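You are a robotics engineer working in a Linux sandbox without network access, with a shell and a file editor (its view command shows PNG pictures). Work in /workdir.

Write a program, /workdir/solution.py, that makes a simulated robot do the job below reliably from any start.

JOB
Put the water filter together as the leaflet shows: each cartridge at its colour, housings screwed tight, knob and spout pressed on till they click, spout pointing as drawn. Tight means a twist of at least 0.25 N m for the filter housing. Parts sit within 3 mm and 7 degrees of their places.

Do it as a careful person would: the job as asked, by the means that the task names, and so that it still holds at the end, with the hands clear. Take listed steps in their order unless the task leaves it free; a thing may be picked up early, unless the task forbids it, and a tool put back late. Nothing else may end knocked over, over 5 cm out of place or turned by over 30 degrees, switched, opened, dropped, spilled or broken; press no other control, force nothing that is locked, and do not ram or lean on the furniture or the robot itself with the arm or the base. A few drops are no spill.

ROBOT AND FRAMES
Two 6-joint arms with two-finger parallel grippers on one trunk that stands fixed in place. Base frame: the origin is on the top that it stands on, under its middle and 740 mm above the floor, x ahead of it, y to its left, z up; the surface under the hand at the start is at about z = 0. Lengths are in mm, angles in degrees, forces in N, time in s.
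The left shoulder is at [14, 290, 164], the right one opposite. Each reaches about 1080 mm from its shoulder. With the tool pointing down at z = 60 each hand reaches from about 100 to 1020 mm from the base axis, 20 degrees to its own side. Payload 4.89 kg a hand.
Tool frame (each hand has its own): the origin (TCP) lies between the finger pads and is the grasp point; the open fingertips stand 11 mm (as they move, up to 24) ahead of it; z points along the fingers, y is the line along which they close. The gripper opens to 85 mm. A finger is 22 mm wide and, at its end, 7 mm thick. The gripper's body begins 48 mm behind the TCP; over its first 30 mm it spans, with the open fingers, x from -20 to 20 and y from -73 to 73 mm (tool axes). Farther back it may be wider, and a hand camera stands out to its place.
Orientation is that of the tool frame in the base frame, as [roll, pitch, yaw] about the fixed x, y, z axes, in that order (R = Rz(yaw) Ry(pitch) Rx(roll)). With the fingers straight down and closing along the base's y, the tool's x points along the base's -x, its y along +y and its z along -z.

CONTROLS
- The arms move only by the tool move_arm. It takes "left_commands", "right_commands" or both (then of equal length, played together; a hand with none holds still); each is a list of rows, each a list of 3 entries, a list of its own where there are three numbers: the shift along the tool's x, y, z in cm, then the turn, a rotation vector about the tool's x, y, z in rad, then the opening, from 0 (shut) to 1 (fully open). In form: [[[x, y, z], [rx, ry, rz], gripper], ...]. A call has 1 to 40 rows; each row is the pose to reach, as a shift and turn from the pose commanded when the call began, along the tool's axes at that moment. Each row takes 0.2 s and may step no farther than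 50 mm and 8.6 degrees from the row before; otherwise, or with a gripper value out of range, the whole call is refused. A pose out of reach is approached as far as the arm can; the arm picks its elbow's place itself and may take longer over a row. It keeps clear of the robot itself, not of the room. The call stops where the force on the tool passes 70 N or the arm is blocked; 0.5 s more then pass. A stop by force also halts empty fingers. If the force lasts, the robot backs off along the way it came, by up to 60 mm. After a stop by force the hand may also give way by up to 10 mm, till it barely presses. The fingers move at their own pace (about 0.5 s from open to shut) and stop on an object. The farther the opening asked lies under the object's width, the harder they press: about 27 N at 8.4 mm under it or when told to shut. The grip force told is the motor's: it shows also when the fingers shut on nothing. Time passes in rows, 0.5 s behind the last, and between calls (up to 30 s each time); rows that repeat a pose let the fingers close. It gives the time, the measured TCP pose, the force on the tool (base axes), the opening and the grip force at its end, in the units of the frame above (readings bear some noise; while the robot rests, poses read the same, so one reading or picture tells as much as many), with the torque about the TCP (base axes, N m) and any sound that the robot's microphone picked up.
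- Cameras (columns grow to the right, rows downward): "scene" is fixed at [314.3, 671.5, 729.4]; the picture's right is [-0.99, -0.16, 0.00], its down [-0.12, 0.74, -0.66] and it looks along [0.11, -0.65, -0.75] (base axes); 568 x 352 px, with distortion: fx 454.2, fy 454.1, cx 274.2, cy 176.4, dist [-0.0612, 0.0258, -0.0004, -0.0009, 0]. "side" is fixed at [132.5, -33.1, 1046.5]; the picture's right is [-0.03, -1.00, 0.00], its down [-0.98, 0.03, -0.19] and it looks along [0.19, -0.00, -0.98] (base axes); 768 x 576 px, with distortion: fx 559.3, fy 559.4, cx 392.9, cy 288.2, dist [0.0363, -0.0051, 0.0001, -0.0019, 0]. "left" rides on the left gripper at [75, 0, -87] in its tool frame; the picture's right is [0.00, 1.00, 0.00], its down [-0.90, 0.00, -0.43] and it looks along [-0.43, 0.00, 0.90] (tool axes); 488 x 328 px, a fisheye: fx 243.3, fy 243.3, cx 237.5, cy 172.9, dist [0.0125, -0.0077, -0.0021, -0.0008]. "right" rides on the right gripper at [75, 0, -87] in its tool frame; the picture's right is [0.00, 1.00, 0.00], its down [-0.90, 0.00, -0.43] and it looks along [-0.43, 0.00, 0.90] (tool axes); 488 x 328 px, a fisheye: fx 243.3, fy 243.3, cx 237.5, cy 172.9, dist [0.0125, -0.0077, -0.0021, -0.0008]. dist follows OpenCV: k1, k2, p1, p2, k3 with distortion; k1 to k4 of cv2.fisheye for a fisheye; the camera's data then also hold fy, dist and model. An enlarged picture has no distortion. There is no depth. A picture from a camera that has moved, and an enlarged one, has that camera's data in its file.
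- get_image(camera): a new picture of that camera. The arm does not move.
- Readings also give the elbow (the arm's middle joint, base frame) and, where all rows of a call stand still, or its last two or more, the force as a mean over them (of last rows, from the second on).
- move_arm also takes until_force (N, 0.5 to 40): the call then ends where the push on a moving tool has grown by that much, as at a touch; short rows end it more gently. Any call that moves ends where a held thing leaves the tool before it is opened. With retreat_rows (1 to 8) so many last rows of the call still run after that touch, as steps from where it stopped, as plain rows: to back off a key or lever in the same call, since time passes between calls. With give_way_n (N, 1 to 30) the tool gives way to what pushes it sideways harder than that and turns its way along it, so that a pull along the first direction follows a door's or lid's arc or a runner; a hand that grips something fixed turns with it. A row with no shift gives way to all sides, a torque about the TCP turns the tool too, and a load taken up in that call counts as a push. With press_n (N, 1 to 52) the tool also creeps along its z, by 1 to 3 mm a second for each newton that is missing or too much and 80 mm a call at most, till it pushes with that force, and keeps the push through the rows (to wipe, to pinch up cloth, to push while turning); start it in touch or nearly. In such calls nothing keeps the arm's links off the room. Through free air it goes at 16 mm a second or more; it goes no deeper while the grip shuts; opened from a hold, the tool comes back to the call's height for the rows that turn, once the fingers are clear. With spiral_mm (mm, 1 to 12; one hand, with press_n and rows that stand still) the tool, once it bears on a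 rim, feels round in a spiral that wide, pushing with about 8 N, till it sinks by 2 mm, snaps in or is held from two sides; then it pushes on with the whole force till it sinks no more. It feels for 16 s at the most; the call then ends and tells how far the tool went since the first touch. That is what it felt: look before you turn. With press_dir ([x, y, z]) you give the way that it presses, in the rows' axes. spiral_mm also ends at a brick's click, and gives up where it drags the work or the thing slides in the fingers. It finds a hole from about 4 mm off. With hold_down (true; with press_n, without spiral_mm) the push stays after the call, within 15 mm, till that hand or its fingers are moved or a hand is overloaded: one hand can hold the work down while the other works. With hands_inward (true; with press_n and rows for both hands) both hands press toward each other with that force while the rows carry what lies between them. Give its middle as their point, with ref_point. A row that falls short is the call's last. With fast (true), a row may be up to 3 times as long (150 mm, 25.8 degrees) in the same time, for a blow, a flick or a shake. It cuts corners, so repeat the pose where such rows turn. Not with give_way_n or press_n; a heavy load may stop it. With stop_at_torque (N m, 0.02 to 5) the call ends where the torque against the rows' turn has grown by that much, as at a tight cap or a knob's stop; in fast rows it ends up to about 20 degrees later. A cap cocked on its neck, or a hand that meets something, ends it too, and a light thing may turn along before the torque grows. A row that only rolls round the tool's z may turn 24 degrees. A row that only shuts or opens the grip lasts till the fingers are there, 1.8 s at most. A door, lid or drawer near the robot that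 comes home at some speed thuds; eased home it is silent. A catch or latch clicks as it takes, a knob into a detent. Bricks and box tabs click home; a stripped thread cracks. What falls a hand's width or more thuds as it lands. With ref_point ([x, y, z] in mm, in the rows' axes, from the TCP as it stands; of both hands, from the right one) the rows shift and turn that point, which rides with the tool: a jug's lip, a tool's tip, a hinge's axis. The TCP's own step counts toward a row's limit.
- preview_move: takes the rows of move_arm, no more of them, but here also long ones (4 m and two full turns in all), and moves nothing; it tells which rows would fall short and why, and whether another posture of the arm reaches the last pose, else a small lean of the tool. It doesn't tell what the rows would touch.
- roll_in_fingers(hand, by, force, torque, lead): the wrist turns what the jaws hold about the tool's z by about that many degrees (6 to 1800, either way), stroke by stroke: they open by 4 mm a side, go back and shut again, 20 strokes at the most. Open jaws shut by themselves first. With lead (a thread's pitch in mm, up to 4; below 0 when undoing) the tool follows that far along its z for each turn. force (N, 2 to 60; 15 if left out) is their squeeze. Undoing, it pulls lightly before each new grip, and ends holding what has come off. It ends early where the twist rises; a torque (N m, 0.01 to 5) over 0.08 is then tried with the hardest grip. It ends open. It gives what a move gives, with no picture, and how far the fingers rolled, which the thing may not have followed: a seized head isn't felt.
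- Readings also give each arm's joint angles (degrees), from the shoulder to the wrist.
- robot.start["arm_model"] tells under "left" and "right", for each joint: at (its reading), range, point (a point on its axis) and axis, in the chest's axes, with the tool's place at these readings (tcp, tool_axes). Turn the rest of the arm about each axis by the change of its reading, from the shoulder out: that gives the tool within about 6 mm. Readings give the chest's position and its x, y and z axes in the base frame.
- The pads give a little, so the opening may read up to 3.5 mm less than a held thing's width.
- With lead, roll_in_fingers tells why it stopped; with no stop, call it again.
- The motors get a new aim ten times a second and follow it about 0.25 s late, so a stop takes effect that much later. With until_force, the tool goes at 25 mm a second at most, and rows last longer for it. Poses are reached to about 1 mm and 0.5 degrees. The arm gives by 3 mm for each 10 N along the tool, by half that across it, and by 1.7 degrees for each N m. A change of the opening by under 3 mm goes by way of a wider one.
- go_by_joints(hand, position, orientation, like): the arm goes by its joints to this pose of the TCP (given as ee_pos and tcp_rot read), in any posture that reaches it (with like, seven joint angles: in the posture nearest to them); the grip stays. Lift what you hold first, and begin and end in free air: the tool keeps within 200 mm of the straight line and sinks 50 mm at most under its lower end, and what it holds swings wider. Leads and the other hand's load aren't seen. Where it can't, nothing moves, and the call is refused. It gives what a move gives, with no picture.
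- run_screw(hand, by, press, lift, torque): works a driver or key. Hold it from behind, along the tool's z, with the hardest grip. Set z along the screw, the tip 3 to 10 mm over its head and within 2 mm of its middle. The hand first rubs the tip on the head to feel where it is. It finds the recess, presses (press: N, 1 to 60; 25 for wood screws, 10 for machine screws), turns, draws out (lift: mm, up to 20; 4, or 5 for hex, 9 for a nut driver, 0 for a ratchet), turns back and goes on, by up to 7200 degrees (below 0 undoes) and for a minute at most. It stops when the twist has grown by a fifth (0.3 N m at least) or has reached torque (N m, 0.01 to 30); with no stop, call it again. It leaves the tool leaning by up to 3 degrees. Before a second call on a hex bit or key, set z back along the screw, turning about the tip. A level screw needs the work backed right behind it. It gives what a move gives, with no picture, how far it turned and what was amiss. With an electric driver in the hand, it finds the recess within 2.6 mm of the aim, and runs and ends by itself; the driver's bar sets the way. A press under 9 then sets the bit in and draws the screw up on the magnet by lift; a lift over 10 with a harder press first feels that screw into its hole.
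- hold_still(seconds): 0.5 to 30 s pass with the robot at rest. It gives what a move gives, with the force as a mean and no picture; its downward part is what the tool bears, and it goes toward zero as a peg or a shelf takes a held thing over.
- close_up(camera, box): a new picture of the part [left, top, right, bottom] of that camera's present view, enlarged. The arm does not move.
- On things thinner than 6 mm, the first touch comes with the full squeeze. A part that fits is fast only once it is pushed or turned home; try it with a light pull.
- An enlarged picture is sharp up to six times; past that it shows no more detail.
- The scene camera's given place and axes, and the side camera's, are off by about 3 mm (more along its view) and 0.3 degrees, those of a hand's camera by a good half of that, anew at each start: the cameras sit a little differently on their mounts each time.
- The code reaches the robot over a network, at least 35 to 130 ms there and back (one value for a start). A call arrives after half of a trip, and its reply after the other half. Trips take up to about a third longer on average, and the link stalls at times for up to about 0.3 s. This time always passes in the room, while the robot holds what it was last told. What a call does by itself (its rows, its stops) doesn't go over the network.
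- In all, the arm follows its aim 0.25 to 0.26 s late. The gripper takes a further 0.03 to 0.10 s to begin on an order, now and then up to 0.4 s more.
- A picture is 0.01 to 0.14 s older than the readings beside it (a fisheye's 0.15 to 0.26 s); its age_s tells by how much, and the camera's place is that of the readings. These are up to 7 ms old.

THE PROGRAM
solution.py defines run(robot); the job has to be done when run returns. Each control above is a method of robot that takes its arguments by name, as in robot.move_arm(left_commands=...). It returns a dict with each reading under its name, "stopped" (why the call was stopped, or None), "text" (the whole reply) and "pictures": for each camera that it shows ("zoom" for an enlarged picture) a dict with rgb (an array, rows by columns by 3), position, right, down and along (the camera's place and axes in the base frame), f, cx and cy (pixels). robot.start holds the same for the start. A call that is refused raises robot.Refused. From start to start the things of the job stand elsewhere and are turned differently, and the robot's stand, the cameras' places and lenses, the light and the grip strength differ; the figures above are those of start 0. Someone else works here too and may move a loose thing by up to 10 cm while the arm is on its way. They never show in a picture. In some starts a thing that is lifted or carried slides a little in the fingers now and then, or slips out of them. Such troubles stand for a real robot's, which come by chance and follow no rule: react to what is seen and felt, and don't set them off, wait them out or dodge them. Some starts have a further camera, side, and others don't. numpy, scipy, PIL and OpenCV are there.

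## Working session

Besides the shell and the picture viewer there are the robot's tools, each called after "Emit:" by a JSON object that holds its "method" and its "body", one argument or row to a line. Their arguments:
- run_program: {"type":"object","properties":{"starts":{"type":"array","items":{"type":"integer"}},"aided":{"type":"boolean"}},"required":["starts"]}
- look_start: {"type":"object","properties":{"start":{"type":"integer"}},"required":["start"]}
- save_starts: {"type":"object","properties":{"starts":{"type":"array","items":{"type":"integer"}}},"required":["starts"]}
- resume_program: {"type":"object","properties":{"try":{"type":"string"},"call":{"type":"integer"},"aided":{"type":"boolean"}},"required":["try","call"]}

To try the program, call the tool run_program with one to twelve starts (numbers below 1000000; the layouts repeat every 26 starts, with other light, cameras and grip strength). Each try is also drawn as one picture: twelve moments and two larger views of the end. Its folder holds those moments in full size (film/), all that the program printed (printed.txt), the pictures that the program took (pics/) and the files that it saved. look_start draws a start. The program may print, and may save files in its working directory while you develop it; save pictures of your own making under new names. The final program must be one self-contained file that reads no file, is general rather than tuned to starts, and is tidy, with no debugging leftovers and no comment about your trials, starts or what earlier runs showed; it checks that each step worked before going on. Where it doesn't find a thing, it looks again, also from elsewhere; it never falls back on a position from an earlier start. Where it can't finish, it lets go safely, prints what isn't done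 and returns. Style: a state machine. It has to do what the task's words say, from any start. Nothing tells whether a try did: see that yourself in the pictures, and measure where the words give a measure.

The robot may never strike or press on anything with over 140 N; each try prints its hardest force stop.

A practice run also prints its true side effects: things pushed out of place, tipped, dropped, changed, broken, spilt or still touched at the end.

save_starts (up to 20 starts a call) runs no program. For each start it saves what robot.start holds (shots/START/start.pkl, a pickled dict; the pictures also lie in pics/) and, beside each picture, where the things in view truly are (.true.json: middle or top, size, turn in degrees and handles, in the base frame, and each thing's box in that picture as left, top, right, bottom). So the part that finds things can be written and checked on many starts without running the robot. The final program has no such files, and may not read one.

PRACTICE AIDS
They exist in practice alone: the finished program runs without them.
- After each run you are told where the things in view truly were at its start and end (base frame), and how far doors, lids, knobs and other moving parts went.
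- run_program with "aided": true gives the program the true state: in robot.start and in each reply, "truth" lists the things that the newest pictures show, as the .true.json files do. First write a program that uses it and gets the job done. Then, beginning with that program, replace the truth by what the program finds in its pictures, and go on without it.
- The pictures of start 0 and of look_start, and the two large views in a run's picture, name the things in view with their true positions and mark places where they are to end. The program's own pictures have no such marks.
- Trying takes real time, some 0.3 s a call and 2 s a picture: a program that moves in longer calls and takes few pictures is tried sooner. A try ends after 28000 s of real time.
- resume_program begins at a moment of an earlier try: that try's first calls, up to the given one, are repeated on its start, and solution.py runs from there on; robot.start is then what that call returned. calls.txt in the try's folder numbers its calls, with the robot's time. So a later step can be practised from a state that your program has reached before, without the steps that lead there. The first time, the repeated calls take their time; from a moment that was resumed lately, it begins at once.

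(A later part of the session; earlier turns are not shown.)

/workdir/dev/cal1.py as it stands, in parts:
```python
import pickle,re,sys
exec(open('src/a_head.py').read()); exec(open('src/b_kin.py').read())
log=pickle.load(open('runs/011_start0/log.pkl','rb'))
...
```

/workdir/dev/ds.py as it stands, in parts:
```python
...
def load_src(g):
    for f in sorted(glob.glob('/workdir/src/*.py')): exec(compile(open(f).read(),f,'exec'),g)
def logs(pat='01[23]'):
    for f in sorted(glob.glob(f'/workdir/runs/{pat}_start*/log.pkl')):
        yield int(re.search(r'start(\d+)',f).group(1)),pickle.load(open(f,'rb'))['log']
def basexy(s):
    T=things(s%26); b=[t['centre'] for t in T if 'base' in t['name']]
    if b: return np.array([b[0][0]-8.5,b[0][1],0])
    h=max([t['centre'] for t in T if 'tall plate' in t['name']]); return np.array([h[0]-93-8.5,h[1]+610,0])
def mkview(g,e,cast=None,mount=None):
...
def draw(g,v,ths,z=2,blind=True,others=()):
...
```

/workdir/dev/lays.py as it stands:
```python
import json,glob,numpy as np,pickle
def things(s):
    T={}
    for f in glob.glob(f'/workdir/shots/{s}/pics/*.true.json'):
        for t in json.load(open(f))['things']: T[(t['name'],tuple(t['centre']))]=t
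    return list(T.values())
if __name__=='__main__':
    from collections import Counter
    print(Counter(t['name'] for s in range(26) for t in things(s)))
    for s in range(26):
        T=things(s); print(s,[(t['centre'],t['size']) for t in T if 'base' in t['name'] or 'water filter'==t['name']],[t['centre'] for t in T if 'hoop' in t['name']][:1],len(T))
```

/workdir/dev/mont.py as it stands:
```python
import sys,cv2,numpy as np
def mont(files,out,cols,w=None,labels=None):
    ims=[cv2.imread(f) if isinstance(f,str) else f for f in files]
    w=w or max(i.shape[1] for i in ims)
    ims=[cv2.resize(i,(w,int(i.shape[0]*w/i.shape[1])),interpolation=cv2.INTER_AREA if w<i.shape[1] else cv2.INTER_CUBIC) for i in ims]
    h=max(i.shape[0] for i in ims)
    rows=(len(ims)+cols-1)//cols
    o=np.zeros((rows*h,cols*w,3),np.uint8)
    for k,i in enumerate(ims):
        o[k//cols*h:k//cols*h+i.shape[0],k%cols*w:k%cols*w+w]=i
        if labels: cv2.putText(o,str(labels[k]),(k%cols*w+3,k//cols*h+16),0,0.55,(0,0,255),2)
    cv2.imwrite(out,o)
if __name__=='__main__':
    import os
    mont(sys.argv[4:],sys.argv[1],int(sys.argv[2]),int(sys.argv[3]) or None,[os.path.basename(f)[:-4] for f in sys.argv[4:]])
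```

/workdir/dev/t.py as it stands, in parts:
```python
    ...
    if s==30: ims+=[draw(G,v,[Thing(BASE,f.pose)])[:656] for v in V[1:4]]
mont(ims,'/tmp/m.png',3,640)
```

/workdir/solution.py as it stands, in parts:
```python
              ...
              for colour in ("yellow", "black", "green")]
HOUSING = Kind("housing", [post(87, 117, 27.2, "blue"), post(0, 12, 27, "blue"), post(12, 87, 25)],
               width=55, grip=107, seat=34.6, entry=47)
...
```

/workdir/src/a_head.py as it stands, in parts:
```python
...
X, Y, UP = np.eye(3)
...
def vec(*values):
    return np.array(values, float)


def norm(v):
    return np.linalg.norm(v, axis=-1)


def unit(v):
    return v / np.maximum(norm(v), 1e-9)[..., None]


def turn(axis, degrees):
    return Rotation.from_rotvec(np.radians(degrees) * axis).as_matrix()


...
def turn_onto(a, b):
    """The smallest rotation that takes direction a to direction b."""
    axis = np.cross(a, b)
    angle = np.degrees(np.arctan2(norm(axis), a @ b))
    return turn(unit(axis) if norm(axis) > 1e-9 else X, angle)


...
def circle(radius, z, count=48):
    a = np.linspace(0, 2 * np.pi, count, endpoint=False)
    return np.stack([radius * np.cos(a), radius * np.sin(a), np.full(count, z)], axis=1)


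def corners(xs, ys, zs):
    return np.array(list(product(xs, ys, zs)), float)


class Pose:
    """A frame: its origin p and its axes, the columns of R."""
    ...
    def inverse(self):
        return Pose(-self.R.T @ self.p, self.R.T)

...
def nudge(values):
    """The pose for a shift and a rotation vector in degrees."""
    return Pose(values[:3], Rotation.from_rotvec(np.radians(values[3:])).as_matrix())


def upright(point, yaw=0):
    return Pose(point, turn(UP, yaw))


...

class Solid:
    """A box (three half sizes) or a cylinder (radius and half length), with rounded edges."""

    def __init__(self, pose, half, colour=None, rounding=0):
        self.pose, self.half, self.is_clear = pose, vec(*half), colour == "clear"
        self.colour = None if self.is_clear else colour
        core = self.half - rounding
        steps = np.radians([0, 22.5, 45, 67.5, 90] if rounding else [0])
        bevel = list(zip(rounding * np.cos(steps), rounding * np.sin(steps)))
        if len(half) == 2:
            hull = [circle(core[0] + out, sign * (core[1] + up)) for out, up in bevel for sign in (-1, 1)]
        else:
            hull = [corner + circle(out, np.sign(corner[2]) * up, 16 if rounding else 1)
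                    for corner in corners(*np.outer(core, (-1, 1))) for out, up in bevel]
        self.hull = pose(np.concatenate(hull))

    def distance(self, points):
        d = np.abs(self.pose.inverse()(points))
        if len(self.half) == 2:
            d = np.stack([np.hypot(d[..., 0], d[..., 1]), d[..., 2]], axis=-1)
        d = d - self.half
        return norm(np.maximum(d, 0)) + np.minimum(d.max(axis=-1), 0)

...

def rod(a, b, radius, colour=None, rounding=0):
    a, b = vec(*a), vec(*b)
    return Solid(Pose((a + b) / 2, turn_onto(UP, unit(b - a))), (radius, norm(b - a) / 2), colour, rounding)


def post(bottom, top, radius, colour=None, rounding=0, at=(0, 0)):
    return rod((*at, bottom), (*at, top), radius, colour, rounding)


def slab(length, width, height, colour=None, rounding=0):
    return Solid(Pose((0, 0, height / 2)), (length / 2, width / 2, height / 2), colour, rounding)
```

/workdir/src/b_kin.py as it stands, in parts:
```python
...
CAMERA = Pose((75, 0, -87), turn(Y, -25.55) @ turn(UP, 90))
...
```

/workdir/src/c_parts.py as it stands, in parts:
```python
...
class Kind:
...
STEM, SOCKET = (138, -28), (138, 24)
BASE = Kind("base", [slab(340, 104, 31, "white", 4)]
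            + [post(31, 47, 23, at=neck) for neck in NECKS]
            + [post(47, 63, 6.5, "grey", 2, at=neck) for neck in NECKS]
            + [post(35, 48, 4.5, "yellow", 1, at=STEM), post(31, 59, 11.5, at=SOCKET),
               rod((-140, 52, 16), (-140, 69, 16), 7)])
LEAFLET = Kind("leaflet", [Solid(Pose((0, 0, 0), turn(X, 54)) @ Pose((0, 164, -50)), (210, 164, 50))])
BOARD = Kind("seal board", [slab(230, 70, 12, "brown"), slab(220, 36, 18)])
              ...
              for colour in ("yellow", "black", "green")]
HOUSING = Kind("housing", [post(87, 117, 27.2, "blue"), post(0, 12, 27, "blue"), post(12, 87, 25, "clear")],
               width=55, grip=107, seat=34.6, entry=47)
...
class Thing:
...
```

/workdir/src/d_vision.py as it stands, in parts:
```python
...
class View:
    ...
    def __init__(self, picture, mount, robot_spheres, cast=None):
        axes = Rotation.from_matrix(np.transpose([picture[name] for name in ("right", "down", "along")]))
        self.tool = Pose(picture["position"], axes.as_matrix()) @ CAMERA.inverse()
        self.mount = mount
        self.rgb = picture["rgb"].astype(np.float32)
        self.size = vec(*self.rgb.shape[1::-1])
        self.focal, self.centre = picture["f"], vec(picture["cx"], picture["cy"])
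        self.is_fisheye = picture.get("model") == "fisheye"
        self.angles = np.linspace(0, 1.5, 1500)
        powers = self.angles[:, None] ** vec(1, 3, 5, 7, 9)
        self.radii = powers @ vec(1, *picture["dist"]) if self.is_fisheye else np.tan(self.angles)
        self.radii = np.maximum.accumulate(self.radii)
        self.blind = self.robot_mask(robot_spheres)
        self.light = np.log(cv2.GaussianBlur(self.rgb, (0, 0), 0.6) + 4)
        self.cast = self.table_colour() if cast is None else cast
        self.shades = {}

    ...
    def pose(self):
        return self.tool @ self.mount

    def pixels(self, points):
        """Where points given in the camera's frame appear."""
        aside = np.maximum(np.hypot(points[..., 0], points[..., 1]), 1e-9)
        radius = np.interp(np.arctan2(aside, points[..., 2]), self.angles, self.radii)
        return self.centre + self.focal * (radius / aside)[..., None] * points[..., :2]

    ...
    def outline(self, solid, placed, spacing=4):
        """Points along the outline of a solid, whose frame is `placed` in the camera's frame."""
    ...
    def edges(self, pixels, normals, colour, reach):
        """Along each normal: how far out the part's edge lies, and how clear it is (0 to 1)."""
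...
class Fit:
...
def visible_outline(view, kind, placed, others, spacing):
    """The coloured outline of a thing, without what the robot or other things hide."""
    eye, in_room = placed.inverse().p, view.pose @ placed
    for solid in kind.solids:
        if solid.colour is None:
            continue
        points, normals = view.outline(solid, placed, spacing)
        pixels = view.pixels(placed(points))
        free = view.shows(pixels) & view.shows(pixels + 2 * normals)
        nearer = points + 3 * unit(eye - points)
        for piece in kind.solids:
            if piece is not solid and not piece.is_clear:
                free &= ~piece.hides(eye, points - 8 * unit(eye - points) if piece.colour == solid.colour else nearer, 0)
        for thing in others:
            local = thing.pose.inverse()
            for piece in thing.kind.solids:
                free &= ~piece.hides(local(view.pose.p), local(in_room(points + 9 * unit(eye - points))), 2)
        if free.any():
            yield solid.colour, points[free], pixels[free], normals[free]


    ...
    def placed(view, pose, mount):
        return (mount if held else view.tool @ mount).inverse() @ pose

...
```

```bash
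cd /workdir && cat > dev/ba.py <<'EOF'
from ds import *
from scipy.optimize import least_squares
load_src(globals()); G=globals()
names='hl hw H round nr ntop nround n0 n1 n2 ny sx sy sr stop fcx fcy zcx zcy fs zs'.split()
g0=vec(170,52,31,4,6.5,63,2,-120,-35,50,0,138,-28,4.5,48,0,0,0,0,0,0)
gs=vec(1,1,.5,3,.5,1,1,.5,.5,.5,.5,1,1,.5,2,1,1,2,2,1,1)
def mk(g):
    hl,hw,H,rd,nr,nt,nrd,n0,n1,n2,ny,sx,sy,sr,st=g[:15]
    N=[(n0,ny),(n1,ny),(n2,ny)]
    return Kind('b',[slab(2*hl,2*hw,H,'white',rd)]+[post(31,47,23,at=n) for n in N]+[post(47,nt,nr,'grey',nrd,at=n) for n in N]+[post(35,st,sr,'yellow',1,at=(sx,sy))]+BASE.solids[-2:])
sets=[]
for s,L in logs():
  for side in ('left','right'):
    E=[e for e in L if e['side']==side]
    if len(E)<3: continue
    v0=mkview(G,E[0]); V=[mkview(G,e,v0.cast) for e in E]
    for v in V: v.c0=v.centre.copy(); v.f0=v.focal
    sets.append([s,side,V,np.zeros(9)])
def state(st,x): return upright(basexy_[st[0]]+[x[0],x[1],0],-90+x[2]),CAMERA@nudge(x[3:])
basexy_={st[0]:basexy(st[0]) for st in sets}
def setv(v,g): v.centre=v.c0+(g[15:17] if v.is_fisheye else g[17:19]); v.focal=v.f0*(1+0.002*(g[19] if v.is_fisheye else g[20]))
xs=vec(5,5,.3,1.7,1.7,1.7,.17,.17,.17)
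def resid(v,kind,placed,M):
    out=[]
    for si,found,nrm,cl in M:
        px=v.pixels(placed(kind.solids[si].hull))
        # distance of the found point to the outline, along its normal
        o=v.pixels(placed(v.outline(kind.solids[si],placed,1.0)[0]))
        d=found[:,None]-o[None]; j=(d**2).sum(-1).argmin(1)
        t=unit(np.roll(o,-1,0)-np.roll(o,1,0))[j]; n=t[:,::-1]*(1,-1)
        out.append((d[np.arange(len(j)),j]*n).sum(1)*np.sqrt(cl)/(0.5 if v.is_fisheye else 0.7))
    return np.concatenate(out)
g=g0.copy()
for it in range(5):
    kind=mk(g); A=np.diag(1/gs**2); b=(g-g0)/gs**2; store=[]; rep={}
    kinds=[mk(g+0.1*e) for e in np.eye(len(g))]
    for st in sets:
        s,side,V,x=st; Jg=[];Jx=[];R=[]
        for v in V:
            setv(v,g); P,m=state(st,x); v.mount=m; pl=v.pose.inverse()@P; M=[]
            idx=[i for i,so in enumerate(kind.solids) if so.colour]
            for col,pts,px,nr in visible_outline(v,kind,pl,(),5 if v.is_fisheye else 8):
                si=min(idx,key=lambda i:np.abs(kind.solids[i].distance(pts)).mean())
                off,cl=v.edges(px,nr,col,[8,4,3,2,2][it]*(1 if v.is_fisheye else 2)); M.append((si,px+off[:,None]*nr,nr,cl))
            r=resid(v,kind,pl,M); R.append(r); J=[]
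            k=0
            for si,f,n,cl in M: rep.setdefault((v.is_fisheye,kind.solids[si].colour),[]).append(r[k:k+len(f)][cl>.5]); k+=len(f)
            for i,e in enumerate(np.eye(len(g))):
                setv(v,g+0.1*e); J.append((resid(v,kinds[i],pl,M)-r)/0.1)
            Jg.append(np.array(J).T); setv(v,g); J=[]
            for e in np.eye(9)*xs*0.05:
                P,m=state(st,x+e); J.append((resid(v,kind,(v.tool@m).inverse()@P,M)-r)/e.max())
            Jx.append(np.array(J).T)
        R=np.concatenate(R); Jg=np.concatenate(Jg); Jx=np.concatenate(Jx); w=0.25/(1+(R/[8,4,2,1.5,1.5][it])**2)**2
        Hx=Jx.T@(Jx*w[:,None])+np.diag(1/xs**2); Hxg=Jx.T@(Jg*w[:,None]); bx=Jx.T@(w*R)+x/xs**2
        A=A+Jg.T@(Jg*w[:,None])-Hxg.T@np.linalg.solve(Hx,Hxg); b=b+Jg.T@(w*R)-Hxg.T@np.linalg.solve(Hx,bx); store.append((Hx,Hxg,bx))
    dg=-np.linalg.solve(A,b); g=g+dg
    for st,(Hx,Hxg,bx) in zip(sets,store): st[3]=st[3]-np.linalg.solve(Hx,bx+Hxg@dg)
    print(it,{k:'%.2f/%.2f'%(np.median(np.concatenate(v)),np.median(np.abs(np.concatenate(v)))) for k,v in rep.items()})
print(' '.join('%s=%.2f(%.2f)'%t for t in zip(names,g,np.sqrt(np.diag(np.linalg.inv(A))))))
for st in sets: print(st[0],st[1],st[3])
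pickle.dump((g,[(st[0],st[1],st[3]) for st in sets]),open('/tmp/ba.pkl','wb'))
ims=[]
for st in sets[:1]:
    P,m=state(st,st[3])
    for v in st[2]:
        if not v.is_fisheye: v.mount=m; ims.append(draw(G,v,[Thing(mk(g),P)]))
mont(ims,'/tmp/m.png',2,800)
EOF
time python3 dev/ba.py
```

```text
0 {(True, 'white'): '-0.04/1.94', (True, 'grey'): '-0.48/2.12', (True, 'yellow'): '0.40/2.59', (False, 'white'): '1.05/3.60', (False, 'grey'): '-0.48/6.82', (False, 'yellow'): '-1.69/4.68'}
1 {(True, 'white'): '0.05/0.50', (True, 'grey'): '0.19/0.59', (True, 'yellow'): '0.51/1.01', (False, 'white'): '0.09/0.31', (False, 'grey'): '0.94/1.88', (False, 'yellow'): '-0.02/0.98'}
2 {(True, 'white'): '-0.00/0.39', (True, 'grey'): '0.02/0.43', (True, 'yellow'): '0.39/1.01', (False, 'white'): '0.03/0.17', (False, 'grey'): '0.43/1.14', (False, 'yellow'): '-0.04/0.75'}
3 {(True, 'white'): '-0.02/0.37', (True, 'grey'): '-0.09/0.39', (True, 'yellow'): '0.36/1.01', (False, 'white'): '0.01/0.15', (False, 'grey'): '-0.10/0.90', (False, 'yellow'): '-0.04/0.85'}
4 {(True, 'white'): '-0.03/0.37', (True, 'grey'): '-0.09/0.39', (True, 'yellow'): '0.34/1.01', (False, 'white'): '0.02/0.15', (False, 'grey'): '-0.16/0.90', (False, 'yellow'): '-0.08/0.79'}
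hl=169.68(0.13) hw=52.58(0.05) H=31.83(0.22) round=6.75(0.21) nr=6.38(0.03) ntop=59.84(0.29) nround=-0.12(0.22) n0=-119.93(0.11) n1=-35.02(0.08) n2=49.98(0.08) ny=0.08(0.03) sx=137.73(0.13) sy=-28.18(0.06) sr=4.42(0.05) stop=46.43(0.28) fcx=-0.74(0.13) fcy=-0.76(0.15) zcx=-0.77(0.38) zcy=-1.62(0.47) fs=1.13(0.32) zs=1.32(0.41)
15 left [ 0.58  0.14  0.29  0.05 -0.3   0.08 -0.24 -0.02 -0.2 ]
15 right [ 1.4   1.23 -0.06  0.47 -0.91  0.8   0.05  0.06 -0.34]
17 left [ 0.69  0.2   0.13  1.3   0.91 -0.88 -0.05 -0.04 -0.08]
17 right [ 0.16  2.05  0.06  0.64 -1.07  4.58  0.04 -0.01  0.03]
21 left [ 0.48  0.37  0.18 -1.14 -0.02 -1.44  0.06 -0.01 -0.1 ]
21 right [ 1.25  2.35  0.03 -0.52  0.32 -1.05  0.03 -0.02 -0.02]
25 left [ 0.31 -0.15 -0.04 -0.24  0.29 -2.35 -0.16  0.04 -0.02]
25 right [ 0.99  1.95 -0.02  0.06  0.55  1.76 -0.1   0.1  -0.11]
30 left [ 0.37 -0.1  -0.08 -2.01 -0.79  0.69  0.06  0.26 -0.03]
30 right [-0.64  1.75 -0.01  1.05 -0.45  0.69 -0.02 -0.11  0.03]
9 left [ 0.75 -0.14  0.15  0.1   0.53  1.03 -0.08 -0.02 -0.06]
9 right [ 2.4  -0.07  0.   -0.31  0.79 -1.9   0.    0.12 -0.07]
real	1m0.335s
user	0m58.626s
sys	0m0.892s
```

```bash
cd /workdir && python3 - <<'EOF'
s=open('src/a_head.py').read()
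i=s.index('class Solid:'); j=s.index('    def distance(self, points):')
s=s[:i]+'''class Solid:
    """A box (three half sizes) or a cylinder (radius and half length) about a pose.

    Its hull, the points that make up its outline, may be given where it has rounded edges.
    """

    def __init__(self, pose, half, colour=None, hull=None):
        self.pose, self.half, self.colour = pose, vec(*half), colour
        if hull is None and len(half) == 2:
            hull = np.r_[circle(half[0], -half[1]), circle(half[0], half[1])]
        self.hull = pose(corners(*np.outer(half, (-1, 1))) if hull is None else hull)

'''+s[j:]
i=s.index('def rod(')
s=s[:i]+'''def rod(a, b, radius, colour=None):
    a, b = vec(*a), vec(*b)
    return Solid(Pose((a + b) / 2, turn_onto(UP, unit(b - a))), (radius, norm(b - a) / 2), colour)


def post(bottom, top, radius, colour=None, at=(0, 0), taper=(0, 0)):
    """An upright cylinder, whose top tapers over a height and by a width."""
    half = (top - bottom) / 2
    hull = np.r_[circle(radius, -half), circle(radius, half - taper[0]), circle(radius - taper[1], half)]
    return Solid(Pose((*at, bottom + half)), (radius, half), colour, hull)


def slab(length, width, height, colour=None, rounding=0):
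    """A box on the table, with rounded edges."""
    half = vec(length, width, height) / 2
    ball = np.concatenate([circle(np.cos(a), np.sin(a), 16) for a in np.radians(np.arange(-75, 76, 15))])
    hull = np.sign(ball + 1e-6) * (half - rounding) + rounding * ball
    hull = np.r_[hull, np.sign(ball - 1e-6) * (half - rounding) + rounding * ball]
    return Solid(Pose((0, 0, half[2])), half, colour, hull)


'''
open('src/a_head.py','w').write(s)
s=open('src/c_parts.py').read()
s=s.replace('slab(340, 104, 31, "white", 4)','slab(340, 105, 31, "white", 5)').replace('post(47, 63, 6.5, "grey", 2, at=neck)','post(47, 63, 6.5, "grey", neck, taper=(4, 2))').replace('post(35, 48, 4.5, "yellow", 1, at=STEM)','post(35, 48, 4.5, "yellow", STEM, taper=(1.5, 1.5))')
s=s.replace('post(12, 87, 25, "clear")','post(12, 87, 25)')
s=s.replace('turn(X, 54)) @ Pose((0, 164, -50)), (210, 164, 50))','turn(X, 59)) @ Pose((0, 157, -75)), (211, 157, 75))')
open('src/c_parts.py','w').write(s)
s=open('src/d_vision.py').read()
s=s.replace('vec(picture["cx"], picture["cy"])','vec(picture["cx"], picture["cy"]) - 0.5').replace("if piece is not solid and not piece.is_clear:","if piece is not solid and piece is not CLEAR_TUBE:")
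open('src/d_vision.py','w').write(s)
s=open('src/c_parts.py').read()
s=s.replace('HOUSING = Kind','CLEAR_TUBE = post(12, 87, 25)\nHOUSING = Kind').replace(', post(12, 87, 25)]',', CLEAR_TUBE]')
open('src/c_parts.py','w').write(s)
s=open('dev/ba.py').read()
s=s.replace("g0=vec(170,52,31,4,6.5,63,2,","g0=vec(170,52.5,31,5,6.5,63,4,").replace("post(47,nt,nr,'grey',nrd,at=n)","post(47,nt,nr,'grey',n,(nrd,2))").replace("'yellow',1,at=(sx,sy)","'yellow',(sx,sy),(1.5,1.5)").replace(",2,1,1,2,2,1,1)",",2,.2,.2,.3,.3,.3,.3)")
open('dev/ba.py','w').write(s)
EOF
time python3 dev/ba.py | tail -14
```

```text
4 {(True, 'white'): '-0.02/0.37', (True, 'grey'): '-0.01/0.36', (True, 'yellow'): '0.33/1.04', (False, 'white'): '0.01/0.16', (False, 'grey'): '0.20/0.78', (False, 'yellow'): '-0.15/0.83'}
hl=169.54(0.13) hw=52.44(0.05) H=31.80(0.20) round=6.37(0.23) nr=6.39(0.03) ntop=62.89(0.21) nround=3.39(0.22) n0=-119.90(0.12) n1=-34.99(0.08) n2=49.97(0.08) ny=0.09(0.03) sx=137.73(0.13) sy=-28.19(0.06) sr=4.36(0.05) stop=47.42(0.27) fcx=-0.11(0.08) fcy=-0.02(0.08) zcx=0.08(0.22) zcy=-0.27(0.24) fs=0.39(0.19) zs=0.22(0.23)
15 left [ 0.58  0.16  0.29 -0.   -0.2   0.39 -0.28  0.02 -0.2 ]
15 right [ 1.4   1.21 -0.1   0.68 -0.73  1.13  0.02  0.04 -0.31]
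17 left [ 0.7   0.22  0.16  1.22  1.02 -0.56 -0.09  0.   -0.11]
17 right [ 0.16  2.04  0.    0.83 -0.88  4.91  0.02 -0.02  0.07]
21 left [ 0.48  0.38  0.2  -1.23  0.12 -1.11  0.02  0.04 -0.12]
21 right [ 1.25  2.35 -0.03 -0.24  0.49 -0.72  0.01 -0.05  0.01]
25 left [ 0.3  -0.14 -0.03 -0.29  0.42 -2.02 -0.2   0.08 -0.03]
25 right [ 0.99  1.96 -0.06  0.27  0.72  2.09 -0.13  0.08 -0.09]
30 left [ 0.38 -0.1  -0.05 -2.08 -0.71  1.    0.01  0.31 -0.06]
30 right [-0.64  1.74 -0.05  1.22 -0.26  1.02 -0.04 -0.11  0.07]
9 left [ 0.75 -0.13  0.18  0.03  0.67  1.35 -0.12  0.02 -0.08]
9 right [ 2.39 -0.08 -0.04 -0.13  0.95 -1.57 -0.03  0.11 -0.04]
real	0m52.502s
user	0m49.801s
sys	0m0.774s
```

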